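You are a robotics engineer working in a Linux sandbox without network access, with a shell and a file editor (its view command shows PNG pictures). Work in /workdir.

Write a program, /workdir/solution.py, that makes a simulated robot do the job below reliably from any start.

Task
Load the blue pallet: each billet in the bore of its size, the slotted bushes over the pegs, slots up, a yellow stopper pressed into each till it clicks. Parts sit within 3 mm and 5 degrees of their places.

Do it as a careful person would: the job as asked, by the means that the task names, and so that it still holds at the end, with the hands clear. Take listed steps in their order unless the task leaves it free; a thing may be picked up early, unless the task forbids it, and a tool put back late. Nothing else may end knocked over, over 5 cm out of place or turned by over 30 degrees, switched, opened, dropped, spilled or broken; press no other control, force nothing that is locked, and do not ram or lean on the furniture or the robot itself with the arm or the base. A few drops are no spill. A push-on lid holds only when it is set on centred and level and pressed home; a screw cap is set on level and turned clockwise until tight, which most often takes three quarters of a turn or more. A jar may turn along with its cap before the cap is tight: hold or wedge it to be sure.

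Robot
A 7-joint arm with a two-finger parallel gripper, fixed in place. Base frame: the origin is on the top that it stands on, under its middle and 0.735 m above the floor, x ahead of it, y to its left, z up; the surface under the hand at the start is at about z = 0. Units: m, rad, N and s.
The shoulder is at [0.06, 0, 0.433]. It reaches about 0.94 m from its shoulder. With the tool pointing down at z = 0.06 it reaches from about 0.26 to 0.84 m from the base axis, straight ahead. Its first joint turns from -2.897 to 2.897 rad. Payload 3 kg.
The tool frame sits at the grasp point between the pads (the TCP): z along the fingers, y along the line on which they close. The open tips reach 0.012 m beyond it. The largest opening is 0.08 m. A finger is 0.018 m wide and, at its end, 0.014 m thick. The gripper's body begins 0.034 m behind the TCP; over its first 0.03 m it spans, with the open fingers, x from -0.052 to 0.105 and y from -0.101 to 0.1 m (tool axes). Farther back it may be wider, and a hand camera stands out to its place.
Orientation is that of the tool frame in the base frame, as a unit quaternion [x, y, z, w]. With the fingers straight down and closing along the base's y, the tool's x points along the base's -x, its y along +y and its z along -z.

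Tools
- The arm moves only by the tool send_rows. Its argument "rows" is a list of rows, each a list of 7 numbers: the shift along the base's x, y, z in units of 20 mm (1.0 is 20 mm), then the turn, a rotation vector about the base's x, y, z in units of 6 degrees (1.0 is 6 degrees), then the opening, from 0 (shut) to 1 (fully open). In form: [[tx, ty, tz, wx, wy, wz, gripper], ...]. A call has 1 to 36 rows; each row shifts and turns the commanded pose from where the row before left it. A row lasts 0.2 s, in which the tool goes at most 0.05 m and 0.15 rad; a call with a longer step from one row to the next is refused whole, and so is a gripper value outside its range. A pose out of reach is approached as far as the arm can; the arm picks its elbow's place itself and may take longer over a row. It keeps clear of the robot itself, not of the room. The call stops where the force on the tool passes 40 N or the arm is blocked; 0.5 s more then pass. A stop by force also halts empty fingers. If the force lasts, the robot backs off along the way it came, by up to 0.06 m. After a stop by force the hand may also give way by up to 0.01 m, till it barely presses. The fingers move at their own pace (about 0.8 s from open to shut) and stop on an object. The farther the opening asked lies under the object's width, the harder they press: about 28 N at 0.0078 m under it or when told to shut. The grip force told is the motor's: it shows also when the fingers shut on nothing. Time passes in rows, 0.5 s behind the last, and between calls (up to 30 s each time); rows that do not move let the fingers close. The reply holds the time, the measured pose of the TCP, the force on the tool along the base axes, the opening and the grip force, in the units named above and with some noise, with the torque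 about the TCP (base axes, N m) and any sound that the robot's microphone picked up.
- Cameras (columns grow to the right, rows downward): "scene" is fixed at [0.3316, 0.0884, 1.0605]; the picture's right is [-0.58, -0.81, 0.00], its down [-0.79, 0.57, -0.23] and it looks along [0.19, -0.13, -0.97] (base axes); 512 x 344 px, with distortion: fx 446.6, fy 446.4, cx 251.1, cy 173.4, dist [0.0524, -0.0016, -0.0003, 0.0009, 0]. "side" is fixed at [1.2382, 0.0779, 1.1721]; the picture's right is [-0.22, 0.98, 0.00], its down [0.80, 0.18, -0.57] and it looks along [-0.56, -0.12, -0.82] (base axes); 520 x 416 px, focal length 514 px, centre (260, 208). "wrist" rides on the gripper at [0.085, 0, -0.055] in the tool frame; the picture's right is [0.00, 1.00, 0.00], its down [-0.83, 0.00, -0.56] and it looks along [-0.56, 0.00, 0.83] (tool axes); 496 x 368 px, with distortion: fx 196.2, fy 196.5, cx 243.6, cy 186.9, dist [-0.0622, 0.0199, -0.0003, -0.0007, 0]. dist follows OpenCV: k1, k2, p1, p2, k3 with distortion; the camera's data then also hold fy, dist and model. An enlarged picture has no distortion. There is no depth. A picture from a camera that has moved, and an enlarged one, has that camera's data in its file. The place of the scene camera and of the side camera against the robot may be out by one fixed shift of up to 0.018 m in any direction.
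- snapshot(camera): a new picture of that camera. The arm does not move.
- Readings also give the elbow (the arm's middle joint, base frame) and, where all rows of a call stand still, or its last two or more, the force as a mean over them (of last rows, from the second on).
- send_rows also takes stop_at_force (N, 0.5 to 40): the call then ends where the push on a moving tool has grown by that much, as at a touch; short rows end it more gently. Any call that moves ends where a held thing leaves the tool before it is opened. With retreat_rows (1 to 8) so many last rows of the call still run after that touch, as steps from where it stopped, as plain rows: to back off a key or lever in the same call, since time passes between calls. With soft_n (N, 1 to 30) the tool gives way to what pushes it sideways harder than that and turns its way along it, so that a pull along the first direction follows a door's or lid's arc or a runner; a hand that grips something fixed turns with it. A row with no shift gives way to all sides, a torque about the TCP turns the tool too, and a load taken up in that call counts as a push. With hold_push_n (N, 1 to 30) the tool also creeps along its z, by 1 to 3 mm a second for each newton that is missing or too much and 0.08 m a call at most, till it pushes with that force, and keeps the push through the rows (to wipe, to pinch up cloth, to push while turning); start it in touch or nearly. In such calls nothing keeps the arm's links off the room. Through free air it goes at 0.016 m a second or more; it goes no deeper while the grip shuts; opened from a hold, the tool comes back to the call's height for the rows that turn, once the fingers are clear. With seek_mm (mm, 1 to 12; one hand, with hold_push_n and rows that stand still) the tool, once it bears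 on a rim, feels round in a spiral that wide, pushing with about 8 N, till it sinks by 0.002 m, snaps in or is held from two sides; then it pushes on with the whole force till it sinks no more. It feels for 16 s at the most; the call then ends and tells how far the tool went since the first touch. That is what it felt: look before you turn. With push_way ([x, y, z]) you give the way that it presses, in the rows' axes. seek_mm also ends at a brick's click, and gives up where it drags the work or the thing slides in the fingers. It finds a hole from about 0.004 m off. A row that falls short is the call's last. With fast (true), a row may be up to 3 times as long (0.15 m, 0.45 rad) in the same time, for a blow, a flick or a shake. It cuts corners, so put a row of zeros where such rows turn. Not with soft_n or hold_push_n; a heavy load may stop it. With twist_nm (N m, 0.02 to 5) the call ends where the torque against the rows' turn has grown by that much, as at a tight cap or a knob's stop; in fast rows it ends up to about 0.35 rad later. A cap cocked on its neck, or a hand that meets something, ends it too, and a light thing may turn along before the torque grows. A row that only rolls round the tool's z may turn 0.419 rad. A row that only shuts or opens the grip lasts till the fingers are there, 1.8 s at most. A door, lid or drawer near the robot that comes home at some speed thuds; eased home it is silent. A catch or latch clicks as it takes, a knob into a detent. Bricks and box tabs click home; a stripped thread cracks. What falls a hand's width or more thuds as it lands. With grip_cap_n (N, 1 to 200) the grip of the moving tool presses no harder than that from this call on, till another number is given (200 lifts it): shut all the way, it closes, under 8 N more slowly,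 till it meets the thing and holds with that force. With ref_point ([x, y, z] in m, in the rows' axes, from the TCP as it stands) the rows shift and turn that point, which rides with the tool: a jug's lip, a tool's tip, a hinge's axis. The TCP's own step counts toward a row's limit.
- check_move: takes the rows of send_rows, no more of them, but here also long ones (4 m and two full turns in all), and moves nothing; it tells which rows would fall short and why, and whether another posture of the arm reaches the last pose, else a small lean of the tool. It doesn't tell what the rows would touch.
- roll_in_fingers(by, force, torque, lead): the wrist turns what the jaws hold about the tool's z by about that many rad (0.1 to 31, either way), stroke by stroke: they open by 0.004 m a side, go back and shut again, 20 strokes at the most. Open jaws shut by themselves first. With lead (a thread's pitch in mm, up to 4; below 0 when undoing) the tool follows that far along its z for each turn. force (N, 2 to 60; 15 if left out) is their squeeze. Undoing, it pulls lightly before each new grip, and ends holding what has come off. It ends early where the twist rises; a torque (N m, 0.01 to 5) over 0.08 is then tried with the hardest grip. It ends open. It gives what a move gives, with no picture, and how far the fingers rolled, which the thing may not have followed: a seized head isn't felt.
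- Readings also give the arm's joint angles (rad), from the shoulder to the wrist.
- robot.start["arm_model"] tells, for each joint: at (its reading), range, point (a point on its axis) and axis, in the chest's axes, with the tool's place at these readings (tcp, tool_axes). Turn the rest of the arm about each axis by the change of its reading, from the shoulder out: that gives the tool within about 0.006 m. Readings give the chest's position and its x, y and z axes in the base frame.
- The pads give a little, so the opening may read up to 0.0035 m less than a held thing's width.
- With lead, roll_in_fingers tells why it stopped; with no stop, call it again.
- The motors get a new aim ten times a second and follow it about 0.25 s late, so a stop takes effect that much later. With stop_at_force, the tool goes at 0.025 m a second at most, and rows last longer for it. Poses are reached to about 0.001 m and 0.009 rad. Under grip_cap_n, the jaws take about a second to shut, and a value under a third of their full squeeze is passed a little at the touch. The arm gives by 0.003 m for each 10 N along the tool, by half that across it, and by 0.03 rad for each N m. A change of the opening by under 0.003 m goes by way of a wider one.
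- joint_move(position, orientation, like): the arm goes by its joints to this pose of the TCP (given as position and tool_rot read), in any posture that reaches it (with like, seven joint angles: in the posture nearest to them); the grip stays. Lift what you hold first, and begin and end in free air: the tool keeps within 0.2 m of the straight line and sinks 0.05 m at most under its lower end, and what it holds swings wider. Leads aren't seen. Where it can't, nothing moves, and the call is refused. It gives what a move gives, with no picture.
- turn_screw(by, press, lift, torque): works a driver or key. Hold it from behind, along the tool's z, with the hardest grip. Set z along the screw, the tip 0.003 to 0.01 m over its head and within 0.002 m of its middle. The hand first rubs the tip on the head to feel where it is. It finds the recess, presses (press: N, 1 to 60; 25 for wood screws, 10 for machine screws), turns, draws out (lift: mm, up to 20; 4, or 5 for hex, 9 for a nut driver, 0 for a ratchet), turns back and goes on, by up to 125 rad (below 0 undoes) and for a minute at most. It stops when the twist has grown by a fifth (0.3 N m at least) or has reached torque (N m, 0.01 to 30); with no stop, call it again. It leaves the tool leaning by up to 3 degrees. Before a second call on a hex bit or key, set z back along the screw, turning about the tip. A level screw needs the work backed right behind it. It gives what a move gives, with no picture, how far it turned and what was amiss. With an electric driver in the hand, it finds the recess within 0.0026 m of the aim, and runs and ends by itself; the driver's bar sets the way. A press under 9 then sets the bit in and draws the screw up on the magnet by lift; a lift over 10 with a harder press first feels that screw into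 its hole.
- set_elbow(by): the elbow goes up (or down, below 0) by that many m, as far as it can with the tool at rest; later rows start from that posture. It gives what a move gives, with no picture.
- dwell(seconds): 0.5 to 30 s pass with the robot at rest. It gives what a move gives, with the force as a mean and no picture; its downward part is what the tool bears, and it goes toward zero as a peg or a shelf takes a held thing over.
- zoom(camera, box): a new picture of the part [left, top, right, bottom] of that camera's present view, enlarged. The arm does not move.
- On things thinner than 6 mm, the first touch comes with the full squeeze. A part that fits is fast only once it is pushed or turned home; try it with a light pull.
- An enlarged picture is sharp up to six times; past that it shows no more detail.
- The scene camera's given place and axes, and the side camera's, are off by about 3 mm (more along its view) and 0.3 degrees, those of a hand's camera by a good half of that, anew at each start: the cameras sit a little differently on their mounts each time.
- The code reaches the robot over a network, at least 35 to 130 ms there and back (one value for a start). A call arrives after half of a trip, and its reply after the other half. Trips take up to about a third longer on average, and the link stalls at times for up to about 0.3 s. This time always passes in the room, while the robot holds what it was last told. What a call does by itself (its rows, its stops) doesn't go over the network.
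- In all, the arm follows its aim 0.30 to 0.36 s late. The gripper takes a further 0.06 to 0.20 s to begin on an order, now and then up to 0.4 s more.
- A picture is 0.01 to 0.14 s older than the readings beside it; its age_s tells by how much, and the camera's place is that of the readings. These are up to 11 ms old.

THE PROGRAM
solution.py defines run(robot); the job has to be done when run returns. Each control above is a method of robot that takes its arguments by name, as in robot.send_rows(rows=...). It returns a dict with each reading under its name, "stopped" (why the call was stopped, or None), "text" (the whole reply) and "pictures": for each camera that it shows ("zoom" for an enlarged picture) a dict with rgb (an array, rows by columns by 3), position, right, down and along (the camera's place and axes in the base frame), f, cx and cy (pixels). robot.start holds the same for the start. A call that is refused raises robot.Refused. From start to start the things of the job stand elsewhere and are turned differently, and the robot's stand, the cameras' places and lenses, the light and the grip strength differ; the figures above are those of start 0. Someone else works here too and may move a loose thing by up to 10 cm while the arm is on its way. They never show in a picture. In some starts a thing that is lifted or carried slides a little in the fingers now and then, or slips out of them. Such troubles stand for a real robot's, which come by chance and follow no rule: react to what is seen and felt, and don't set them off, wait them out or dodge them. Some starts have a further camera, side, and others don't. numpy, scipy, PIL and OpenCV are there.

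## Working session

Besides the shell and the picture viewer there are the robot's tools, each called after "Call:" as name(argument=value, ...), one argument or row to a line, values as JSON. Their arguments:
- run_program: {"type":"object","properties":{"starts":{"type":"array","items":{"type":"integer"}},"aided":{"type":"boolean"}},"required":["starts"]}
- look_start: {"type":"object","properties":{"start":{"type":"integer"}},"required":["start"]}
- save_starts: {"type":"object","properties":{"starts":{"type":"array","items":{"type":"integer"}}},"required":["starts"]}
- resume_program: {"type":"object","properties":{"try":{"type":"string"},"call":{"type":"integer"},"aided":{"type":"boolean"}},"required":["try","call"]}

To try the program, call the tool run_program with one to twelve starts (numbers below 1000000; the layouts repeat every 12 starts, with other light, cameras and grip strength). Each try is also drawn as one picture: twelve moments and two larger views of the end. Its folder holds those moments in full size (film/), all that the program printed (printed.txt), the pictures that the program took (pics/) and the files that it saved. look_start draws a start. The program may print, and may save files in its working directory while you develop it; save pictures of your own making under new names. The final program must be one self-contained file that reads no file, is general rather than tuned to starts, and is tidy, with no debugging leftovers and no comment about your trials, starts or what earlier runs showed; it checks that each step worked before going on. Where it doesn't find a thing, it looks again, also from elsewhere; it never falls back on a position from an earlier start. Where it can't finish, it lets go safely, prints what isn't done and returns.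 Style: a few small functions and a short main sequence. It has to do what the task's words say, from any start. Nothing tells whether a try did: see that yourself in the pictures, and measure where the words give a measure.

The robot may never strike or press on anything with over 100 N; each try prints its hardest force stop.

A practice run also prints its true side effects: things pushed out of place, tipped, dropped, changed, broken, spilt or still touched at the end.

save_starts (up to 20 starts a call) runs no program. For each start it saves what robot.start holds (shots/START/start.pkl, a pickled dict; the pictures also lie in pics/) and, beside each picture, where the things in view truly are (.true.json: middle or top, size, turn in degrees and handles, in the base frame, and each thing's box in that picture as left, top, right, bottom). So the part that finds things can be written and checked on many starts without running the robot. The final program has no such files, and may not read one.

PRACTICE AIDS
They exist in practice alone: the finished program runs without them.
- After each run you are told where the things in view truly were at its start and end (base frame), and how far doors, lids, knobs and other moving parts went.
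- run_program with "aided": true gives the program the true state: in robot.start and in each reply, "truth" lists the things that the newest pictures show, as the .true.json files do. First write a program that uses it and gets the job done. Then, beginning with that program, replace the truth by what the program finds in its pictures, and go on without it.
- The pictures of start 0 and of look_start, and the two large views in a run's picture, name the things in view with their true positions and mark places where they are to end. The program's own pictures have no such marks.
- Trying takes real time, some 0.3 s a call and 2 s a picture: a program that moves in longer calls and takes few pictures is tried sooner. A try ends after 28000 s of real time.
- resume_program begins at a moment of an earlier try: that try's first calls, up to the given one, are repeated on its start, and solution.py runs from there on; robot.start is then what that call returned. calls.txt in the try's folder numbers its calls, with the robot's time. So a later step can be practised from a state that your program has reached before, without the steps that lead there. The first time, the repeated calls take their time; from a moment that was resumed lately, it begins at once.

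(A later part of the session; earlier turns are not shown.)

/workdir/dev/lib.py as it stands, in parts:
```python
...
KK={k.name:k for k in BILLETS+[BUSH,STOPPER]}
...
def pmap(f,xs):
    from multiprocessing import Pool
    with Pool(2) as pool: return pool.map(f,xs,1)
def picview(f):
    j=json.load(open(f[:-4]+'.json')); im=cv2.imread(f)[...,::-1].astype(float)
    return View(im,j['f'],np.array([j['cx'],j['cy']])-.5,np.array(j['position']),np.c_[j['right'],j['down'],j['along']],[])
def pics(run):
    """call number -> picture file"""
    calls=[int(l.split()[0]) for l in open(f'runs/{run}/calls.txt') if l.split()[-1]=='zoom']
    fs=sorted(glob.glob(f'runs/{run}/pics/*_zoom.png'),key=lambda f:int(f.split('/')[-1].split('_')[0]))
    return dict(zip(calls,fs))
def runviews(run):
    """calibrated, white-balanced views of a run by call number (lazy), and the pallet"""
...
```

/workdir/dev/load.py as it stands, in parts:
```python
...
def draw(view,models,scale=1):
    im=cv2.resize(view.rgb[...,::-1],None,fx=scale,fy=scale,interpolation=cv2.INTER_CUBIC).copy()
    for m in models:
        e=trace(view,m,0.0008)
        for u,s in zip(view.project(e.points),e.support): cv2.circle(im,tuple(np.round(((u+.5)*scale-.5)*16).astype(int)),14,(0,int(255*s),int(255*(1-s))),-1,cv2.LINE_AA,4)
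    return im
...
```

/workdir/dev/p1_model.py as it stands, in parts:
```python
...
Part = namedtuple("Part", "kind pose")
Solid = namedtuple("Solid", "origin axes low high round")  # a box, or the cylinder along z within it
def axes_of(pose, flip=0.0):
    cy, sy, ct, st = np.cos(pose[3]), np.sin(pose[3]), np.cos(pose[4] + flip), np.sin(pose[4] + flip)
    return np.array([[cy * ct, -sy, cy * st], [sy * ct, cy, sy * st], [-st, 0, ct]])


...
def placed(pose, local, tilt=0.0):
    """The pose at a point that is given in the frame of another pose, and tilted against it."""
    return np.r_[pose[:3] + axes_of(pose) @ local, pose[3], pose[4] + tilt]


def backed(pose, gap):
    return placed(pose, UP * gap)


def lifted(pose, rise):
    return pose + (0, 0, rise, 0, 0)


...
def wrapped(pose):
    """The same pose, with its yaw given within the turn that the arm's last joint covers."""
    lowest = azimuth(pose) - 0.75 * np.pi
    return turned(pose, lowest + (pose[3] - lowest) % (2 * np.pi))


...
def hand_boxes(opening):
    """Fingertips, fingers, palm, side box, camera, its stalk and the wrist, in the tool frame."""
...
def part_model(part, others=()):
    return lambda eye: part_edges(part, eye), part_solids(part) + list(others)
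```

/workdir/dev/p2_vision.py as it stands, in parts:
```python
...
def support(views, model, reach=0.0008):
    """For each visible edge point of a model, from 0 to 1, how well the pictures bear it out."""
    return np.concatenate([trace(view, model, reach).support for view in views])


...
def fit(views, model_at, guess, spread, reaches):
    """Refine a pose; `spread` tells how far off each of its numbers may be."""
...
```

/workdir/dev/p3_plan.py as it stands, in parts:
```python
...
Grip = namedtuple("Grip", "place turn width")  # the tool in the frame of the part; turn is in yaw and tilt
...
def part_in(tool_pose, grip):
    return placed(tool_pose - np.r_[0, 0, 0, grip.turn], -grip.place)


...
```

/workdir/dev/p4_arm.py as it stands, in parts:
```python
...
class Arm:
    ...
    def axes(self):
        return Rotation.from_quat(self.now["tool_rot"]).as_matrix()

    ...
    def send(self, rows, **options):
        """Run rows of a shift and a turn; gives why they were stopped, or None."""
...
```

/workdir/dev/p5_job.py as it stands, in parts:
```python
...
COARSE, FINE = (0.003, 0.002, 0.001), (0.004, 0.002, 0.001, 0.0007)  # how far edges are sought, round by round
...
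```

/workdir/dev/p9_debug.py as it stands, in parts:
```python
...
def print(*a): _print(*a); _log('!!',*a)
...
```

View /workdir/dev/a.png

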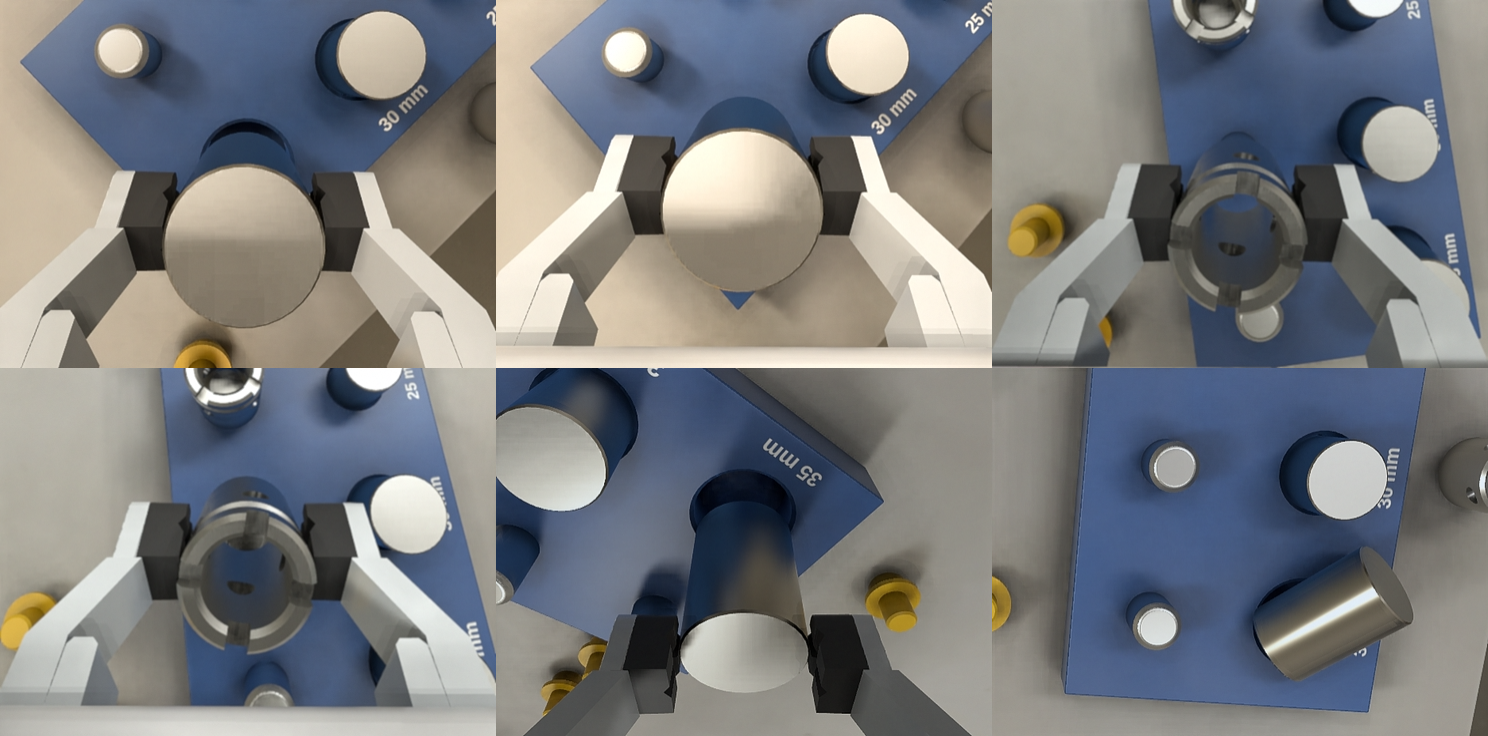

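```bash
cd /workdir; python3 - <<'E'
import re,glob
import numpy as np
for d in sorted(glob.glob('runs/021_start*')+glob.glob('runs/020_start*')):
    L=open(d+'/log.txt').read().split('\n'); name=None; call=None
    for l in L:
        if l.startswith('=='): name=l[3:8]
        m=re.match(r'  #(\d+) zoom',l)
        if m: call=m.group(1)
        if l.startswith('held_part'):
            if 'NONE' in l: print(d[5:],call,name,'NONE'); continue
            n=[float(x) for x in re.findall(r'-?\d+\.?\d*(?:e-?\d+)?',l.replace('np.float64',''))]
            new,old=np.array(n[:5]),np.array(n[5:10])
            if np.abs(new-old)[:3].max()>1.5 or abs(new[4]-old[4])>2.5: print(d[5:],call,name,new,old,n[10])
E
```

```text
020_start29 147 slott [-0.9  0.  41.3  0.  11. ] [ 0.   0.  39.4  0.  10. ] 0.78
020_start29 159 slott [ 0.7  0.1 42.7  0.  30.6] [ 0.   0.  40.9  0.  30. ] 0.82
020_start29 170 slott [ 0.3  0.2 44.2  0.  49.7] [ 0.   0.  40.6  0.  50. ] 0.78
020_start29 558 stopp [-0.9  0.1 29.2  0.  11.1] [ 0.   0.  26.9  0.  10. ] 0.77
020_start31 407 slott [ 3.9  0.5 42.1  0.  45.4] [ 3.5  0.  41.   0.  36. ] 0.85
020_start31 432 stopp [-1.1  0.2 27.2  0.   2. ] [ 0.   0.  25.5  0.   0. ] 0.75
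020_start31 443 stopp [-0.8  0.4 27.2  0.   1.3] [ 0.   0.  25.5  0.   0. ] 0.81
020_start33 398 slott [ 8.3 -0.3 46.8  0.  63.7] [ 7.2  0.  43.5  0.  64. ] 0.84
020_start33 604 stopp [ 5.8 -0.3 24.1  0.  40.6] [ 5.1  0.  21.1  0.  40. ] 0.92
021_start100 132 35 mm [-1.5 -0.2 42.8  0.  35.3] [ 0.  0. 41.  0. 36.] 0.84
021_start100 271 slott [-0.2 -0.2 42.3  0.  20.7] [ 0.   0.  40.4  0.  20. ] 0.79
021_start100 293 stopp [-0.8 -0.2 27.3  0.   1.2] [ 0.   0.  25.5  0.   0. ] 0.76
021_start100 304 stopp [-0.8 -0.2 29.6  0.  11. ] [ 0.   0.  26.9  0.  10. ] 0.79
021_start100 315 stopp [ 0.2 -0.1 30.9  0.  31. ] [ 0.   0.  28.4  0.  30. ] 0.81
021_start101 116 slott [ 0.2  0.1 42.9  0.  30.3] [ 0.   0.  40.9  0.  30. ] 0.84
021_start102 71 30 mm [-1.9 -0.  38.9  0.  -1.3] [ 0.  0. 38.  0.  0.] 0.84
021_start102 82 35 mm [-1.8 -0.3 58.4  0.   6.2] [ 0.  0. 38.  0.  0.] 0.7
021_start102 253 slott [-0.9 -0.  41.5  0.  10.3] [ 0.   0.  39.4  0.  10. ] 0.71
021_start102 275 slott [ 1.2 -0.1 43.4  0.  30.1] [ 0.   0.  40.9  0.  30. ] 0.88
021_start102 286 slott [-0.6 -0.2 44.4  0.  49.4] [ 0.   0.  40.6  0.  50. ] 0.83
021_start102 307 stopp [-0.6 -0.2 28.6  0.  10.8] [ 0.   0.  26.9  0.  10. ] 0.75
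021_start102 318 stopp [-1.7 -0.1 26.2  0.   0.5] [ 0.   0.  25.5  0.   0. ] 0.74
021_start102 329 stopp [-0.4 -0.2 30.8  0.  20.6] [ 0.   0.  27.9  0.  20. ] 0.82
021_start102 341 stopp [-0.2 -0.2 30.2  0.  36.4] [ 0.   0.  28.5  0.  36. ] 0.85
021_start103 126 slott [ 0.   0.2 42.6  0.  30.5] [ 0.   0.  40.9  0.  30. ] 0.82
021_start103 170 stopp [-0.5  0.1 30.3  0.  20.2] [ 0.   0.  27.9  0.  20. ] 0.75
021_start104 127 slott [-0.4 -0.5 45.   0.  36. ] [ 0.  0. 41.  0. 36.] 0.87
021_start105 127 30 mm [ 4.9  0.1 44.8  0.  57.8] [ 5.1  0.  40.   0.  58. ] 0.99
021_start105 181 slott [-0.4  0.1 42.   0.  20.5] [ 0.   0.  40.4  0.  20. ] 0.81
021_start105 192 slott [-1.1  0.2 42.6  0.  20.4] [ 0.   0.  40.4  0.  20. ] 0.79
021_start105 236 stopp [-0.6  0.1 30.7  0.  20.4] [ 0.   0.  27.9  0.  20. ] 0.76
021_start106 115 slott [-0.1  0.4 41.2  0.  48.1] [ 0.  0. 41.  0. 36.] 0.84
021_start106 174 slott [ 0.5  0.3 43.7  0.  36.6] [ 0.  0. 41.  0. 36.] 0.86
021_start106 186 slott [ 4.8 -0.  43.   0.  57.7] [ 5.1  0.  40.   0.  58. ] 0.8
021_start106 207 stopp [ 0.2  0.4 29.6  0.  11.5] [ 0.   0.  26.9  0.  10. ] 0.75
021_start106 267 stopp [ 1.9  0.3 30.7  0.  20. ] [ 0.   0.  27.9  0.  20. ] 0.81
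021_start106 278 stopp [ 0.4  0.5 28.6  0.   1.4] [ 0.   0.  25.5  0.   0. ] 0.72
021_start106 394 stopp [-1.4  0.3 27.6  0.   1.5] [ 0.   0.  25.5  0.   0. ] 0.74
021_start107 105 slott [-1.6  0.3 40.8  0.  11.3] [ 0.   0.  39.4  0.  10. ] 0.75
021_start107 127 slott [ 0.2  0.3 42.6  0.  30.1] [ 0.   0.  40.9  0.  30. ] 0.83
021_start108 61 25 mm [ 2.5  0.1 43.2  0.  50.7] [ 4.   0.  40.9  0.  42. ] 0.96
021_start108 63 25 mm [ 1.7  0.1 46.5  0.  50. ] [ 2.5  0.1 43.2  0.  50.7] 0.99
021_start108 216 25 mm [ 9.   0.1 52.5  0.  54. ] [ 7.2  0.  43.5  0.  64. ] 0.98
021_start108 351 35 mm [-1.7  0.2 39.4  0.  -1. ] [ 0.  0. 38.  0.  0.] 0.86
021_start108 429 stopp [-1.1  0.2 29.   0.  10.5] [ 0.   0.  26.9  0.  10. ] 0.69
021_start108 489 stopp [11.9  0.1 20.9  0.  67.1] [ 7.4  0.  18.   0.  68. ] 0.91
021_start109 71 30 mm [ 1.5 -0.2 45.4  0.  46.6] [ 3.5  0.  41.   0.  36. ] 0.9
021_start109 73 30 mm [ 0.7 -0.2 48.   0.  48. ] [ 1.5 -0.2 45.4  0.  46.6] 0.96
021_start109 244 30 mm [ 6.2 -0.3 47.4  0.  59.3] [ 6.9  0.  44.   0.  60. ] 0.99
021_start109 311 slott [-0.1 -0.2 42.8  0.  30.5] [ 0.   0.  40.9  0.  30. ] 0.76
021_start109 322 stopp [-0.1 -0.2 26.6  0.   6.7] [ 0.   0.  25.5  0.   0. ] 0.76
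021_start109 335 stopp [-1.3 -0.3 27.3  0.   1.4] [ 0.   0.  25.5  0.   0. ] 0.75
021_start109 346 stopp [-1.8 -0.4 26.8  0.   1. ] [ 0.   0.  25.5  0.   0. ] 0.7
021_start109 358 stopp [-1.7 -0.3 26.4  0.   1.5] [ 0.   0.  25.5  0.   0. ] 0.73
021_start110 83 35 mm [-1.9  0.5 45.4  0.  47.3] [ 0.  0. 41.  0. 36.] 0.93
021_start110 85 35 mm [-2.8  0.3 48.4  0.  48.7] [-1.9  0.5 45.4  0.  47.3] 0.93
021_start110 211 slott [-0.2  0.2 42.1  0.  20.5] [ 0.   0.  40.4  0.  20. ] 0.81
021_start110 255 stopp [-1.7  0.3 26.7  0.   1.4] [ 0.   0.  25.5  0.   0. ] 0.74
021_start110 266 stopp [-1.3  0.5 27.2  0.   1.7] [ 0.   0.  25.5  0.   0. ] 0.79
021_start111 61 25 mm [ 0.2  1.4 58.1  0.  -0.2] [ 0.  0. 38.  0.  0.] 0.62
021_start111 86 35 mm [ 4.2  0.6 43.3  0.  49.7] [ 4.6  0.  40.6  0.  50. ] 0.99
021_start111 162 stopp [-0.7  0.7 27.1  0.   1.3] [ 0.   0.  25.5  0.   0. ] 0.78
021_start111 173 stopp [-0.9  0.5 30.8  0.  20.2] [ 0.   0.  27.9  0.  20. ] 0.82
021_start111 197 stopp [-1.   0.7 27.6  0.   1.6] [ 0.   0.  25.5  0.   0. ] 0.82
```

```bash
cd /workdir; sed -n '/#75 /,/#100 /p' runs/021_start110/log.txt | cut -c1-220; echo; sed -n '/#76 /,/#90 /p' runs/021_start102/log.txt | cut -c1-220
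```

```text
  #75 t136 send 5 {} [0.5698, 0.0063, 0.1054] w 0.039 F [1.2, 0.1, 0.4] J [0.4, 0.6, -0.3, 2.3, 0.6, 0.3, -0.2]  
  #76 zoom [124, 101, 360, 276]
track_pallet (True, array([ 0.5399, -0.0249, -0.0006, -0.0021, -0.    ]), 0.93) (0.0s)
is_home (True, '30', 'views', 1, 'sup 0.90', 'off', [1.2, -0.2, -1.8]) (0.0s)
next_plan 
== 35 mm billet cost 3.48 [ 0.9087  0.0391 -0.0005  3.1876  0.    ] grip [ 0.  0. 41.] [ 0. 36.] [0.633  0.0049 0.0074 0.7939 0.    ] SEAT (0.4s)
best_route ('z', [160, 160, 160, 160, 160, 160, 160, 160, 160, 89], 'strain 0.90') (2.0s)
  #77 t147 send 36 {} [0.8738, 0.0374, 0.1256] w 0.0508 F [0.8, -0.4, -0.2] J [-0.1, 1.1, 0.1, 1.3, -0.6, 0.1, -2.7]  
  #78 t148 send 2 {} [0.8736, 0.0367, 0.0883] w 0.0508 F [0.1, -0.5, -1.1] J [-0.1, 1.2, 0.1, 1.2, -0.6, 0.1, -2.7]  
  #79 zoom [154, 129, 330, 260]
refine 35 [-0.1  0.1 -0.   0.   0. ] 0.99/31  
  #80 t151 send 7 {'soft_n': 20, 'stop_at_force': 6} [0.9084, 0.0394, 0.0402] w 0.0508 F [0.6, 0.0, 0.5] J [-0.1, 1.6, 0.3, 0.7, -0.6, 0.3, -2.9]  
  #81 t152 send 1 {} [0.9084, 0.0393, 0.0402] w 0.0348 F [-0.2, -0.1, 0.6] J [-0.1, 1.6, 0.3, 0.7, -0.6, 0.3, -2.9]  
best_route ('z', [80, 80, 80, 80, 80, 60, 60, 60, 60, 60, 60, 60, 93, 93, 93, 93, 93, 93, 93], 'strain 0.90') (1.4s)
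  #82 t162 send 35 {} [0.6336, 0.0049, 0.094] w 0.0347 F [-0.7, -0.8, -4.1] J [0.7, 1.0, -0.6, 1.6, 0.2, 1.1, -0.8]  
  #83 zoom [126, 156, 361, 330]
held_part ('grip [-1.9  0.5 45.4] [ 0.  47.3]', 'was', 'grip [ 0.  0. 41.] [ 0. 36.]', 0.93, '') (0.4s)
best_route ('z', [99, 99, 97], 'strain 0.67') (0.5s)
  #84 t164 send 6 {} [0.6306, 0.0035, 0.0973] w 0.0347 F [-0.5, 0.3, -3.4] J [0.7, 1.1, -0.6, 1.5, 0.1, 1.4, -0.7]  
  #85 zoom [125, 173, 360, 347]
held_part ('grip [-2.8  0.3 48.4] [ 0.  48.7]', 'was', 'grip [-1.9  0.5 45.4] [ 0.  47.3]', 0.93, '') (0.4s)
track_pallet (True, array([ 0.5398, -0.025 , -0.0006,  0.    , -0.    ]), 0.88) (0.0s)
  #86 t167 send 5 {'soft_n': 20, 'stop_at_force': 6} [0.6307, 0.0033, 0.0794] w 0.0347 F [0.5, 0.2, -3.7] J [0.6, 1.2, -0.6, 1.4, 0.1, 1.4, -0.7]  
  #87 t168 send 12 {'soft_n': 5, 'stop_at_force': 7} [0.631, 0.0034, 0.0675] w 0.0348 F [-0.6, 0.4, -3.1] J [0.6, 1.2, -0.6, 1.4, 0.1, 1.4, -0.7]  STOP stopped in row 7: the force on the tool changed by as much as was as
  #88 t186 send 5 {'hold_push_n': 10, 'seek_mm': 4, 'push_way': [0, 0, -1]} [0.6278, 0.0003, 0.0683] w 0.0347 F [4.5, 0.5, 5.8] J [0.6, 1.2, -0.6, 1.4, 0.1, 1.3, -0.7]  
best_route ('z', [100, 100, 100, 100, 100, 100, 68, 68, 68, 68, 68, 68, 68, 87, 87, 87, 87, 87, 87, 68], 'strain 0.95') (1.5s)
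  #89 t195 send 36 {} [0.9071, 0.0387, 0.0644] w 0.0347 F [-0.2, 0.5, -4.8] J [-0.1, 1.6, 0.2, 0.7, -1.1, -0.0, -2.3]  
  #90 zoom [124, 170, 360, 344]
held_part ('grip [-2.8  0.4 48.4] [ 0.  48.6]', 'was', 'grip [-2.8  0.3 48.4] [ 0.  48.7]', 0.94, '') (0.4s)
  #91 t197 send 4 {'soft_n': 20, 'stop_at_force': 6} [0.9113, 0.0388, 0.0527] w 0.0347 F [-0.7, 0.2, -4.0] J [-0.1, 1.7, 0.3, 0.6, -1.0, 0.0, -2.5]  
  #92 t199 send 6 {'soft_n': 5, 'stop_at_force': 7} [0.9125, 0.0393, 0.0433] w 0.0347 F [0.3, -0.5, -1.3] J [-0.1, 1.7, 0.3, 0.6, -0.8, 0.0, -2.7]  STOP stopped in row 6: the force on the tool changed by as much as was a
lower ('rise -4.7', False) (0.0s)
  #93 t200 send 1 {} [0.9125, 0.0393, 0.0433] w 0.0437 F [0.2, 0.5, 1.0] J [-0.1, 1.7, 0.3, 0.6, -0.8, 0.0, -2.7]  
  #94 t202 send 6 {} [0.8675, 0.0364, 0.0831] w 0.0437 F [0.2, -0.3, 0.0] J [0.2, 1.4, -0.5, 1.1, -1.0, -0.3, -1.7]  
!! Looking again: the part doesn't go down
  #95 t204 send 1 {} [0.8675, 0.0364, 0.083] w 0.0527 F [0.6, -0.7, 0.2] J [0.2, 1.4, -0.5, 1.1, -1.0, -0.3, -1.7]  
  #96 t206 send 6 {} [0.8228, 0.0355, 0.1235] w 0.0527 F [0.7, 0.1, -0.9] J [0.5, 1.3, -0.8, 1.5, -0.7, -0.6, -1.8]  
  #97 t208 send 10 {} [0.539, 0.0218, 0.1591] w 0.0527 F [-0.3, -0.1, -0.1] J [-0.7, 0.5, 0.7, 2.4, -0.7, 0.4, -2.7]  
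  #98 t210 send 6 {} [0.5395, 0.0218, 0.301] w 0.0527 F [0.3, 0.4, 0.3] J [-1.0, -0.0, 1.1, 2.4, 0.0, 0.7, -3.1]  
  #99 t213 join 0 {} [0.5396, 0.0216, 0.301] w 0.0527 F [-0.8, 0.5, 0.3] J [-1.0, -0.0, 1.1, 2.4, 0.0, 0.7, -3.1]  
  #100 t220 send 29 {} [0.3428, -0.3148, 0.34] w 0.0527 F [-0.2, -0.1, -0.1] J [-2.2, -0.6, 1.4, 2.4, 0.3, 1.1, -1.1]  

  #76 zoom [128, 98, 364, 273]
track_pallet (True, array([ 0.4403,  0.0252, -0.0003,  0.0013,  0.    ]), 0.92) (0.0s)
is_home (True, '30', 'views', 1, 'sup 0.90', 'off', [1.1, 0.2, -1.1]) (0.0s)
next_plan 
== 35 mm billet cost 0.58 [ 0.6794 -0.0147 -0.0002 -0.0238  0.    ] grip [ 0.  0. 38.] [0. 0.] [ 0.5333  0.0554  0.0077 -0.9308  0.    ] SEAT (0.7s)
best_route ('z', [160, 160, 160, 160, 160, 160, 160, 97], 'strain 0.63') (0.5s)
  #77 t151 send 12 {} [0.68, -0.0148, 0.0974] w 0.0512 F [-0.1, 0.1, -0.2] J [0.1, 0.8, -0.2, 1.9, 0.2, 0.5, -0.1]  
  #78 zoom [158, 115, 335, 246]
refine 35 [ 0.6 -0.  -0.   0.  -0. ] 0.88/61  
  #79 t155 send 7 {'soft_n': 20, 'stop_at_force': 6} [0.6796, -0.0149, 0.0377] w 0.0512 F [-0.4, 0.3, -0.1] J [0.1, 0.9, -0.1, 1.8, 0.2, 0.4, -0.2]  
  #80 t157 send 1 {} [0.6796, -0.0149, 0.0377] w 0.0342 F [0.0, -1.0, -0.4] J [0.1, 0.9, -0.1, 1.8, 0.2, 0.4, -0.2]  
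best_route ('z', [57, 57, 57, 57, 74, 90, 90, 90, 90, 90, 90, 90], 'strain 0.70') (0.7s)
  #81 t162 send 21 {} [0.5339, 0.054, 0.0904] w 0.0343 F [-0.2, -0.1, -3.8] J [0.4, 0.6, -0.2, 2.4, 0.6, 0.2, 0.6]  
  #82 zoom [129, 117, 364, 292]
held_part ('grip [-1.8 -0.3 58.4] [0.  6.2]', 'was', 'grip [ 0.  0. 38.] [0. 0.]', 0.7, '') (0.4s)
best_route ('z', [112, 112, 111], 'strain 0.70') (0.5s)
  #83 t165 send 5 {} [0.5325, 0.0561, 0.1117] w 0.0 F [0.7, 0.4, 0.9] J [0.4, 0.5, -0.2, 2.4, 0.6, 0.3, 0.6]  STOP stopped in row 5: the held thing left the tool; the commanded pose is now the measured one
!! Looking again: the part has slipped out of the fingers
  #84 t166 send 1 {} [0.5325, 0.0562, 0.1118] w 0.0082 F [0.1, 0.8, -0.2] J [0.4, 0.5, -0.2, 2.4, 0.6, 0.3, 0.6]  
  #85 t168 send 6 {} [0.5337, 0.0529, 0.1729] w 0.0082 F [0.2, -0.6, -0.3] J [0.5, 0.3, -0.4, 2.4, 0.4, 0.5, 0.7]  
  #86 t169 send 3 {} [0.5337, 0.0529, 0.1728] w 0.0082 F [0.4, -0.2, 1.0] J [0.5, 0.3, -0.4, 2.4, 0.4, 0.5, 0.7]  
  #87 t171 send 6 {} [0.5352, 0.054, 0.3364] w 0.0082 F [-0.4, 1.2, 0.5] J [0.6, -0.1, -0.5, 2.4, 0.0, 0.8, 1.0]  
  #88 t174 send 10 {} [0.3778, -0.2797, 0.3434] w 0.0082 F [0.7, 0.1, -0.6] J [0.3, -0.2, -0.9, 2.4, -0.4, 1.2, -0.5]  
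  #89 zoom [87, 4, 401, 237]
  #90 t176 send 5 {} [0.5208, -0.2698, 0.3382] w 0.0082 F [0.6, -0.7, -0.3] J [0.3, 0.3, -0.9, 2.0, 0.1, 1.2, -0.6]  
```

```bash
cd /workdir; cat > dev/held.py <<'E'
import re
def helds(run):
    """(call, kind, view, tool pose, grip before, grip measured) of each held_part of a run"""
    ks,get,pallet=runviews(run); P=pics(run); out=[]
    j=json.load(open(f'runs/{run}/pics/000_wrist.json')) if glob.glob(f'runs/{run}/pics/000_wrist.json') else None
    M=np.array([[0,1,0],[-0.83,0,-0.56],[-0.56,0,0.83]]).T
    if j: M=np.diag([-1,1,-1]).T@np.c_[j['right'],j['down'],j['along']]
    for l in open(f'runs/{run}/log.txt'):
        if l.startswith('== ') and 'NO PLAN' not in l: kind=KK[l[3:l.index(' cost')]]
        m=re.match(r'  #(\d+) zoom',l)
        if m: call=int(m.group(1))
        m=re.match(r'  #\d+ t\d+ send.*\} \[(.*?)\] w ([\d.]+)',l)
        if m: pos,w=np.array(eval(m.group(1))),float(m.group(2))
        if l.startswith('held_part') and 'NONE' not in l:
            n=[float(x) for x in re.findall(r'-?\d+\.?\d*(?:e-?\d+)?',l.replace('np.float64',''))]
            raw=picview(P[call]); axes=raw.axes@np.linalg.inv(M); v=get(call)
            tool=wrapped(np.r_[pos,np.arctan2(-axes[0,1],axes[1,1]),np.arctan2(axes[2,0],-axes[2,2])])
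            v.blinds=[Solid(pos,axes,lo,hi,False) for lo,hi in hand_boxes(w)[:7]]
            g=lambda n:Grip(np.array(n[:3])/1000,np.radians(n[3:5]),w)
            out.append((call,kind,v,tool,g(n[5:10]),g(n[:5])))
    return out
E
cat > dev/t26.py <<'E'
exec(open('dev/lib.py').read()); exec(open('dev/held.py').read())
ims=[]
for run,k in (('021_start110',83),('021_start109',71),('021_start106',115)):
    c,kind,v,tool,g0,g1=[h for h in helds(run) if h[0]==k][0]
    print(tool,v.rgb.shape)
    v.rgb=np.clip(v.rgb,0,255).astype(np.uint8)
    for g in (g0,g1):
        p=Part(kind,part_in(tool,g)); print(support([v],part_model(p),0.0005).mean())
        ims.append(cv2.resize(draw(v,[part_model(p)],2)[100:,200:-200],None,fx=.85,fy=.85))
cv2.imwrite('dev/a.png',np.vstack([np.hstack(ims[0::2]),np.hstack(ims[1::2])]))
E
ls runs/021_start110/pics | head -5; OMP_NUM_THREADS=1 timeout 300 python3 dev/t26.py
```

```text
000_scene.json
000_scene.png
000_side.json
000_side.png
000_wrist.json
[0.6336 0.0049 0.094  0.795  0.6312] (369, 496, 3)
0.6186947027011991
0.8321861002706457
[ 0.4098 -0.3996  0.0926  0.4542  0.6274] (369, 496, 3)
0.7606837498719867
0.9092021813832256
[ 0.4707 -0.0583  0.1145 -0.1422  0.6318] (369, 496, 3)
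0.5591811927379395
0.38691902392672717
```

View /workdir/dev/a.png

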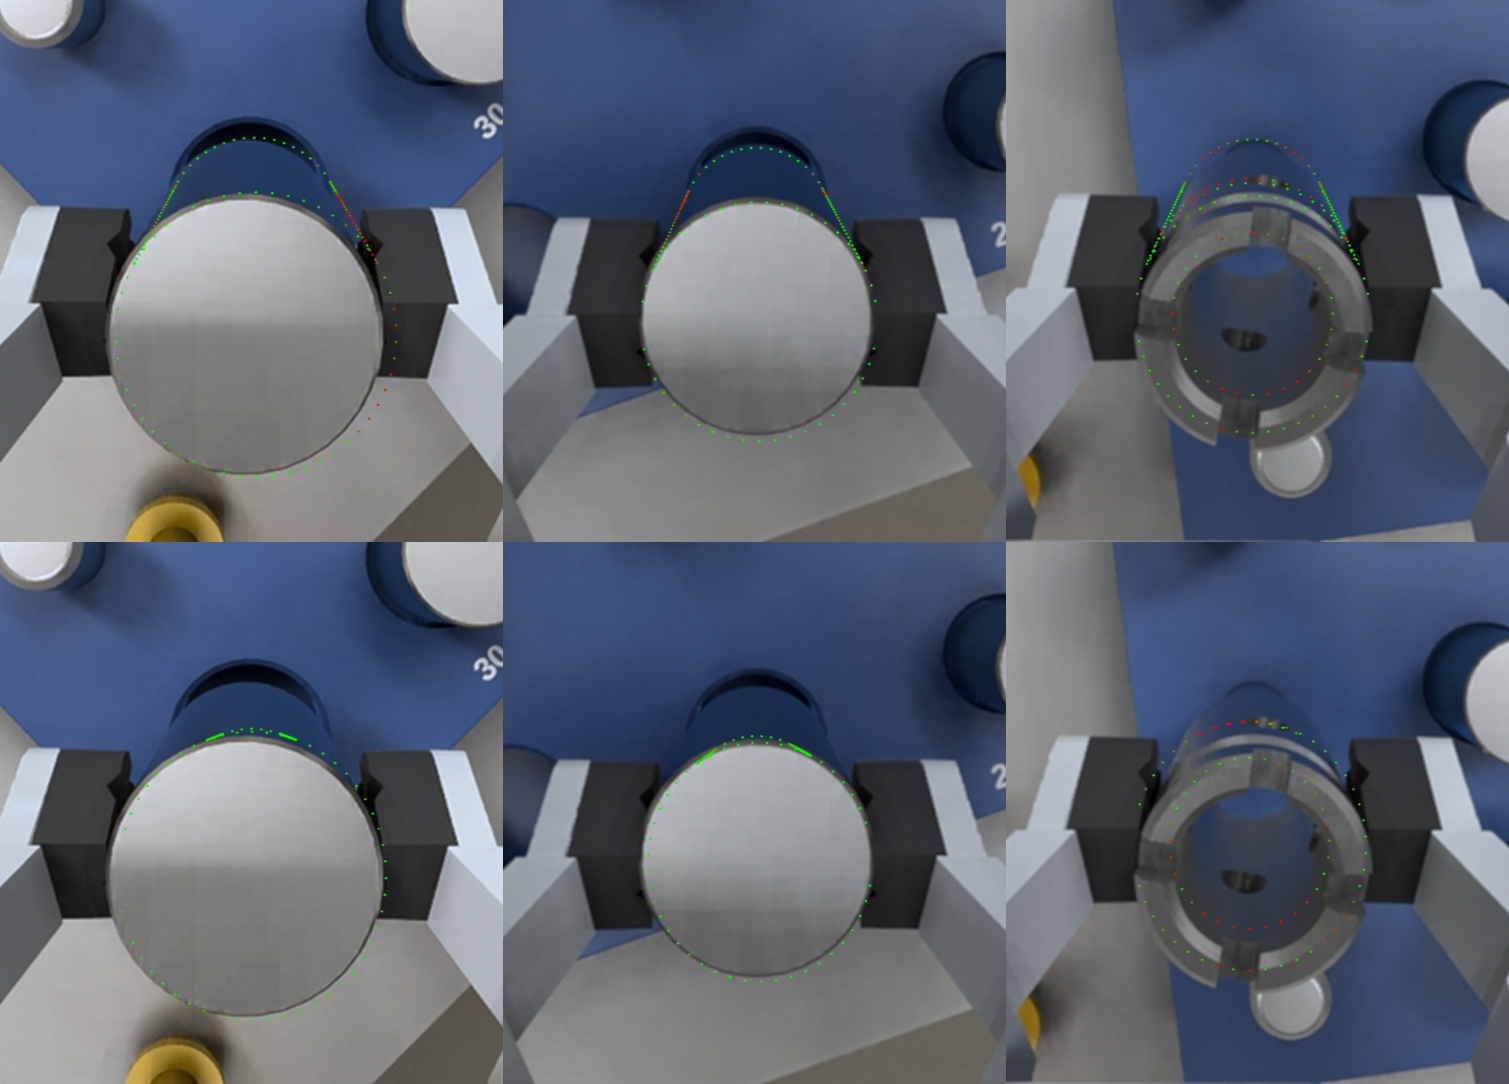

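```bash
cd /workdir; cat > dev/t27.py <<'E'
exec(open('dev/lib.py').read()); exec(open('dev/held.py').read())
def one(run):
    out=[]
    try: H=helds(run)
    except Exception as e: print(run,repr(e)); return out
    prev=None
    for c,kind,v,tool,g0,g1 in H:
        expected,pivot=part_in(tool,g0),backed(tool,-0.008); R=[]
        for swing, slide in product((0, -0.2, 0.2, -0.4, 0.4, -0.6, 0.6, -0.8, 0.8), np.linspace(0, 0.5, 7)):
            foot = (lifted(expected, -slide * kind.stack[-1][2]) - pivot)[:3] @ axes_of(pivot)
            guess = np.r_[placed(pivot + (0, 0, 0, 0, swing), foot)[:3], expected[3], expected[4] + swing]
            pose = fit([v], lambda p: part_model(Part(kind, p)), guess, (0.002, 0.002, 0.002, 0, 0.04), FINE[1:] + (0.0005,) * 2)
            h=support([v], part_model(Part(kind, pose)), 0.0005)
            R.append((swing,slide,len(h),h.mean(),*((tool-pose)[:3]@axes_of(pose)*1000),np.degrees((tool-pose)[4])))
        out.append((run,c,kind.name,np.r_[g0.place*1000,np.degrees(g0.turn[1])],np.r_[g1.place*1000,np.degrees(g1.turn[1])],np.array(R)))
    return out
runs=[d[5:] for d in sorted(glob.glob('runs/02[01]_start*'))]
pickle.dump(sum(pmap(one,runs),[]),open('/tmp/held.pkl','wb'))
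E
time OMP_NUM_THREADS=1 timeout 570 python3 dev/t27.py; cat > dev/t28.py <<'E'
import pickle,numpy as np
np.set_printoptions(precision=1,suppress=True,linewidth=200)
D=pickle.load(open('/tmp/held.pkl','rb')); print(len(D))
for run,c,k,g0,g1,R in D:
    ev=R[:,2]*(R[:,3]-0.4); i=ev.argmax()
    if R[0,3]<0.68 or (np.abs(R[i,4:]-R[0,4:])>(1.5,1.5,3,4)).any(): print(run,c,k[:5],g0,'| same',R[0,4:],'n%d %.2f ev%d'%(R[0,2],R[0,3],ev[0]),'| best',R[i,4:],'n%d %.2f ev%d'%(R[i,2],R[i,3],ev[i]))
E
python3 dev/t28.py
```

```text
211
020_start29 136 slott [ 0.  0. 38.  0.] | same [ 0.4 -0.6 38.3 -0.3] n148 0.63 ev33 | best [-0.2 -0.5 40.5  1. ] n152 0.67 ev41
020_start29 159 slott [ 0.   0.  40.9 30. ] | same [ 1.2 -1.3 40.5 30.1] n169 0.72 ev54 | best [ 1.  -1.4 43.8 30.5] n169 0.81 ev70
020_start29 170 slott [ 0.   0.  40.6 50. ] | same [ 0.9 -1.3 42.1 50.4] n74 0.72 ev24 | best [ 0.  -1.2 43.  60.8] n73 0.78 ev27
020_start29 283 slott [ 0.  0. 38.  0.] | same [ 0.5 -0.4 37.8 -0.3] n155 0.65 ev38 | best [-0.1 -0.4 40.2  0.7] n167 0.69 ev48
020_start31 220 slott [ 0.  0. 38.  0.] | same [-0.1 -0.  39.1  0.5] n171 0.66 ev44 | best [-0.9  0.1 41.7  1.2] n179 0.75 ev62
020_start31 231 slott [ 0.   0.  39.4 10. ] | same [-0.5 -0.3 40.7  7.9] n173 0.61 ev35 | best [ 0.1 -0.4 44.3 10.8] n181 0.75 ev62
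020_start31 407 slott [ 3.5  0.  41.  36. ] | same [ 5.2 -0.2 41.8 36.3] n182 0.69 ev53 | best [ 5.3 -0.2 45.1 36.6] n181 0.80 ev72
020_start31 421 stopp [ 0.   0.  25.5  0. ] | same [ 1.1 -0.4 26.4  1.9] n74 0.70 ev22 | best [-1.3 -0.5 29.3  1. ] n75 0.76 ev26
020_start31 432 stopp [ 0.   0.  25.5  0. ] | same [ 0.4 -0.  26.  -0.7] n72 0.55 ev10 | best [-0.5 -0.1 29.9  1.3] n85 0.77 ev31
020_start31 443 stopp [ 0.   0.  25.5  0. ] | same [ 0.7 -0.8 26.5  0.5] n79 0.66 ev20 | best [-1.2 -0.5 29.9  0.7] n87 0.81 ev35
020_start31 617 stopp [ 0.   0.  26.9 10. ] | same [ 2.  -0.  27.4 10.9] n67 0.63 ev15 | best [ 0.3  0.  31.3 10.6] n78 0.80 ev31
020_start33 192 slott [ 0.  0. 38.  0.] | same [-1.2 -1.  37.6 -0. ] n152 0.67 ev40 | best [-1.2 -1.  37.6 -0. ] n152 0.67 ev40
020_start33 203 slott [ 0.  0. 38.  0.] | same [-1.8 -0.6 38.2 -0.2] n156 0.64 ev37 | best [-1.8 -0.6 38.2 -0.2] n156 0.64 ev37
020_start33 408 slott [ 0.  0. 38.  0.] | same [-1.5 -0.7 38.3  0.3] n159 0.68 ev44 | best [-1.5 -0.7 38.3  0.3] n159 0.68 ev44
020_start35 147 slott [ 0.  0. 38.  0.] | same [ 0.3  1.5 37.2  2.4] n151 0.64 ev35 | best [ 0.3  1.5 37.2  2.4] n151 0.64 ev35
021_start100 238 slott [ 0.  0. 38.  0.] | same [-1.5 -0.4 37.8  0.3] n152 0.59 ev29 | best [-1.5 -0.4 37.8  0.3] n152 0.59 ev29
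021_start100 249 slott [ 0.  0. 38.  0.] | same [-1.  -0.2 38.3  0.2] n156 0.65 ev39 | best [-1.4 -0.2 41.3 -0.1] n167 0.65 ev41
021_start100 304 stopp [ 0.   0.  26.9 10. ] | same [ 0.2  0.1 27.1 10.8] n67 0.65 ev16 | best [-1.  -0.1 29.7 10.5] n73 0.74 ev24
021_start100 315 stopp [ 0.   0.  28.4 30. ] | same [ 0.3  1.  29.7 30.9] n54 0.80 ev21 | best [-1.1  0.9 33.5 30.1] n56 0.80 ev22
021_start101 93 slott [ 0.  0. 38.  0.] | same [-0.3  1.1 38.1 -0.6] n146 0.67 ev39 | best [-0.5  1.1 40.1  0.7] n150 0.70 ev45
021_start101 177 slott [ 0.  0. 38.  0.] | same [ 0.   1.2 37.8 -0.3] n143 0.66 ev37 | best [-0.3  1.2 40.   1.1] n146 0.73 ev47
021_start101 267 stopp [ 0.   0.  27.9 20. ] | same [ 0.8  0.7 29.2 21.1] n67 0.78 ev25 | best [-1.   0.6 32.1 20. ] n67 0.79 ev25
021_start102 82 35 mm [ 0.  0. 38.  0.] | same [-0.3 -0.5 37.9 -0.4] n96 0.34 ev-5 | best [-0.4  0.9 58.8  8.3] n121 0.68 ev34
021_start102 253 slott [ 0.   0.  39.4 10. ] | same [-0.1  0.5 39.6  9.2] n178 0.59 ev33 | best [-0.2  0.4 41.8 10.3] n180 0.73 ev59
021_start102 264 slott [ 0.  0. 38.  0.] | same [ 0.  -0.5 38.6 -0.6] n163 0.67 ev43 | best [-0.2 -0.5 40.6  0.7] n170 0.74 ev58
021_start102 275 slott [ 0.   0.  40.9 30. ] | same [ 1.9  0.1 39.9 28.9] n190 0.72 ev60 | best [ 1.8  0.1 44.7 30. ] n190 0.87 ev90
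021_start102 286 slott [ 0.   0.  40.6 50. ] | same [ 0.2  0.1 42.6 50.1] n77 0.78 ev29 | best [-1.  -0.  48.3 39.1] n185 0.67 ev50
021_start102 296 slott [ 0.  0. 38.  0.] | same [ 0.1  0.3 37.4 -0.5] n163 0.65 ev41 | best [ 0.1  0.3 37.4 -0.5] n163 0.65 ev41
021_start102 329 stopp [ 0.   0.  27.9 20. ] | same [ 0.3  0.6 29.4 21.1] n62 0.81 ev25 | best [-1.5  0.6 32.5 19.9] n66 0.83 ev28
021_start103 93 slott [ 0.  0. 38.  0.] | same [-0.3  0.  37.6 -0.4] n175 0.64 ev41 | best [-0.3  0.  37.6 -0.4] n175 0.64 ev41
021_start103 104 slott [ 0.  0. 38.  0.] | same [-1.7  0.7 39.6 -0. ] n167 0.67 ev44 | best [-1.7  0.7 39.6 -0. ] n167 0.67 ev44
021_start104 94 slott [ 0.  0. 38.  0.] | same [-0.3 -1.1 38.1  0. ] n149 0.65 ev37 | best [-0.9 -1.  40.6  0.3] n154 0.75 ev53
021_start104 116 slott [ 0.   0.  40.4 20. ] | same [-0.2 -0.9 40.6 19.1] n173 0.67 ev46 | best [ 0.1 -1.  42.9 20.1] n174 0.77 ev65
021_start105 127 30 mm [ 5.1  0.  40.  58. ] | same [ 4.7 -1.  43.9 58. ] n43 0.99 ev25 | best [ 3.9 -1.  42.2 66.7] n108 0.82 ev45
021_start105 159 slott [ 0.  0. 38.  0.] | same [-0.4  0.6 37.2 -0.4] n151 0.67 ev40 | best [-0.4  0.6 37.2 -0.4] n151 0.67 ev40
021_start106 117 slott [-0.1  0.4 41.2 48.1] | same [-2.  -0.2 40.1 48. ] n154 0.86 ev71 | best [-2.1 -0.2 41.1 36.3] n186 0.86 ev85
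021_start106 122 slott [-0.1  0.3 41.3 48.2] | same [-1.5  0.2 41.1 47.1] n158 0.76 ev56 | best [-2.  -0.1 41.2 37.4] n184 0.84 ev81
021_start106 186 slott [ 5.1  0.  40.  58. ] | same [ 3.5  0.3 40.7 57.1] n79 0.80 ev31 | best [ 3.8  0.9 45.6 36.9] n179 0.63 ev40
021_start106 290 stopp [ 0.   0.  28.5 36. ] | same [ 0.2  0.4 28.5 36.1] n57 0.35 ev-3 | best [ 0.5  0.6 30.6 47.7] n64 0.71 ev19
021_start107 94 slott [ 0.  0. 38.  0.] | same [ 0.5 -0.1 38.  -0.2] n160 0.64 ev38 | best [-0.2 -0.  40.2  0.9] n167 0.69 ev49
021_start107 105 slott [ 0.   0.  39.4 10. ] | same [-0.1  0.  39.4  9.9] n154 0.64 ev37 | best [-0.5 -0.1 42.  11.2] n165 0.76 ev59
021_start108 63 25 mm [ 2.5  0.1 43.2 50.7] | same [ 0.8  0.1 45.3 49.4] n37 0.99 ev21 | best [ 1.3  0.2 44.9 41. ] n103 0.87 ev48
021_start108 216 25 mm [ 7.2  0.  43.5 64. ] | same [ 7.7 -0.7 46.5 63.3] n97 0.77 ev36 | best [ 6.9 -0.6 52.2 43.6] n94 0.88 ev45
021_start108 218 25 mm [ 9.   0.1 52.5 54. ] | same [ 7.8 -0.3 52.4 53.4] n35 0.99 ev20 | best [ 7.1 -0.4 53.1 44.2] n94 0.91 ev48
021_start108 362 slott [ 0.  0. 38.  0.] | same [-0.2 -1.4 37.7 -0.1] n145 0.68 ev40 | best [-0.2 -1.4 37.7 -0.1] n145 0.68 ev40
021_start108 373 slott [ 0.   0.  39.4 10. ] | same [-0.3 -1.5 39.5  9.8] n170 0.60 ev33 | best [-0.4 -1.4 41.8 10.7] n176 0.71 ev55
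021_start108 429 stopp [ 0.   0.  26.9 10. ] | same [-0.9  0.5 27.7 10.5] n66 0.66 ev17 | best [-1.8  0.4 29.1 10. ] n68 0.68 ev19
021_start108 489 stopp [ 7.4  0.  18.  68. ] | same [ 8.9 -0.8 17.2 68.3] n98 0.48 ev8 | best [12.2 -1.3 21.9 67.3] n95 0.91 ev48
021_start108 499 stopp [ 6.3  0.  19.9 52. ] | same [ 5.1 -0.6 21.4 51.7] n56 0.90 ev27 | best [ 6.8 -0.6 29.3 61.5] n98 0.79 ev37
021_start109 71 30 mm [ 3.5  0.  41.  36. ] | same [ 3.2  0.2 42.7 34.9] n115 0.77 ev42 | best [ 2.   0.3 43.2 47.3] n102 0.94 ev55
021_start109 73 30 mm [ 1.5 -0.2 45.4 46.6] | same [ 1.   0.4 45.9 48.1] n99 0.95 ev54 | best [ 2.8  0.4 43.9 34.8] n113 0.89 ev55
021_start109 244 30 mm [ 6.9  0.  44.  60. ] | same [ 6.4 -0.  46.3 59.9] n44 0.99 ev25 | best [ 6.6 -0.1 47.8 39.8] n110 0.75 ev39
021_start109 278 slott [ 0.  0. 38.  0.] | same [-1.7  0.6 38.5  0.8] n156 0.60 ev31 | best [-1.7  0.6 38.5  0.8] n156 0.60 ev31
021_start110 85 35 mm [-1.9  0.5 45.4 47.3] | same [-3.3  1.4 45.6 48.1] n107 0.88 ev50 | best [-1.6  1.5 43.9 35.1] n118 0.93 ev62
021_start110 90 35 mm [-2.8  0.3 48.4 48.7] | same [-1.5  0.3 48.4 49.1] n52 0.89 ev25 | best [-1.   0.3 47.4 70.9] n117 0.66 ev30
021_start110 156 slott [ 0.  0. 38.  0.] | same [-1.   0.7 38.7  1.4] n156 0.63 ev35 | best [-1.   0.7 38.7  1.4] n156 0.63 ev35
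021_start111 61 25 mm [ 0.  0. 38.  0.] | same [-0.4  1.8 38.  -0.2] n80 0.48 ev6 | best [ 3.2  0.3 39.6 45.8] n99 0.65 ev24
021_start111 63 25 mm [ 0.2  1.4 58.1 -0.2] | same [ 0.9  1.9 58.  -0.2] n98 0.62 ev21 | best [ 0.9  1.9 58.  -0.2] n98 0.62 ev21
021_start111 86 35 mm [ 4.6  0.  40.6 50. ] | same [ 4.3 -0.4 42.9 49.7] n52 0.99 ev30 | best [ 5.1 -0.4 43.  40.9] n118 0.85 ev53
021_start111 107 slott [ 0.  0. 38.  0.] | same [ 0.2  0.9 37.3 -0.4] n156 0.67 ev41 | best [ 0.2  0.9 37.3 -0.4] n156 0.67 ev41
021_start111 118 slott [ 0.  0. 38.  0.] | same [ 0.8  0.2 37.5 -0.2] n153 0.66 ev39 | best [ 0.5  0.2 39.5  1.3] n158 0.73 ev52
real	0m58.512s
user	1m54.126s
sys	0m0.908s
```

```bash
cd /workdir; grep -c "" runs/019_start*/log.txt | tr '\n' ' '; echo; grep -h "^held_part" runs/019_start*/log.txt | head -3; for d in runs/02[01]_start*; do echo $d $(grep "^!!" $d/log.txt | sed 's/!! Looking again: //; s/!! //' | cut -c1-34 | tr '\n' '|'); done
```

```text
runs/019_start10/log.txt:1497 runs/019_start2/log.txt:1146 runs/019_start24/log.txt:1015 runs/019_start25/log.txt:744 runs/019_start28/log.txt:786 runs/019_start32/log.txt:1258 
held_part ('grip [ 0.7 -0.1 39.5] [ 0.  10.8]', 'was', 'grip [ 0.   0.  39.4] [ 0. 10.]', 0.83, 'est-true [ 0.   0.3 -0.3]') (0.0s)
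held_part ('grip [-1.5 -0.  37.8] [ 0. -1.]', 'was', 'grip [ 0.  0. 38.] [0. 0.]', 0.9, 'est-true [ 0.6 -0.6  0.2]') (0.1s)
held_part ('grip [-1.3 -0.2 38.2] [ 0.  -0.9]', 'was', 'grip [ 0.  0. 38.] [0. 0.]', 0.87, 'est-true [ 0.7 -0.2 -0.2]') (0.1s)
runs/020_start29 INJECT lift 53 [0.5836, 0.0049, 0.|the part has slipped out of the fi|INJECT lift 31 [0.5716, -0.1359, 0|the part has slipped out of the fi|the slotted bush is no longer wher|INJECT lift 59 [0.4275, -0.1203, 0|the part has slipped out of the fi|the 35 mm billet is no longer wher|the hand didn't get to where it sh|the 35 mm billet is no longer wher|INJECT lift 102 [0.4589, -0.0579, |the part has slipped out of the fi|the 35 mm billet is no longer wher|INJECT lift 101 [0.5216, -0.0568, |the part has slipped out of the fi|Not loaded: 35 mm billet, stopper,|
runs/020_start31 INJECT lift 53 [0.6059, 0.0359, 0.|the part has slipped out of the fi|INJECT lift 53 [0.6024, 0.0484, 0.|the part has slipped out of the fi|the slotted bush is no longer wher|INJECT lift 34 [0.3967, -0.137, 0.|the part has slipped out of the fi|Not loaded: 35 mm billet|
runs/020_start33 INJECT lift 53 [0.4478, 0.0061, 0.|the part has slipped out of the fi|the 30 mm billet is no longer wher|INJECT lift 64 [0.5744, -0.1108, 0|the part has slipped out of the fi|the slotted bush is no longer wher|INJECT lift 47 [0.7654, -0.0092, 0|the part has slipped out of the fi|INJECT lift 69 [0.5745, -0.1082, 0|the part has slipped out of the fi|INJECT lift 20 [0.5582, -0.1905, 0|the part has slipped out of the fi|INJECT lift 22 [0.7819, -0.0149, 0|the part has slipped out of the fi|The pallet is loaded.|
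runs/020_start35 INJECT lift 53 [0.5693, 0.0049, 0.|the part has slipped out of the fi|the slotted bush is no longer wher|the slotted bush is no longer wher|the slotted bush is no longer wher|the slotted bush is no longer wher|the slotted bush is no longer wher|the slotted bush is no longer wher|the slotted bush is no longer wher|the slotted bush is no longer wher|the slotted bush is no longer wher|the slotted bush is no longer wher|the slotted bush is no longer wher|the slotted bush is no longer wher|the slotted bush is no longer wher|the slotted bush is no longer wher|Not loaded: slotted bush, slotted |
runs/021_start100 the part has slipped out of the fi|the part has slipped out of the fi|the part has slipped out of the fi|The pallet is loaded.|
runs/021_start101 the part has slipped out of the fi|the part has slipped out of the fi|The pallet is loaded.|
runs/021_start102 the part has slipped out of the fi|Not loaded: 35 mm billet|
runs/021_start103 The pallet is loaded.|
runs/021_start104 The pallet is loaded.|
runs/021_start105 the 30 mm billet is no longer wher|The pallet is loaded.|
runs/021_start106 the part doesn't go down|the fingers missed the stopper|the fingers missed the stopper|the fingers missed the stopper|The pallet is loaded.|
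runs/021_start107 The pallet is loaded.|
runs/021_start108 the 25 mm billet is no longer wher|the part has slipped out of the fi|the part has slipped out of the fi|the 25 mm billet is no longer wher|the 35 mm billet is no longer wher|the part has slipped out of the fi|The pallet is loaded.|
runs/021_start109 the part has slipped out of the fi|The pallet is loaded.|
runs/021_start110 the part doesn't go down|the slotted bush is no longer wher|Not loaded: 35 mm billet|
runs/021_start111 The pallet is loaded.|
```

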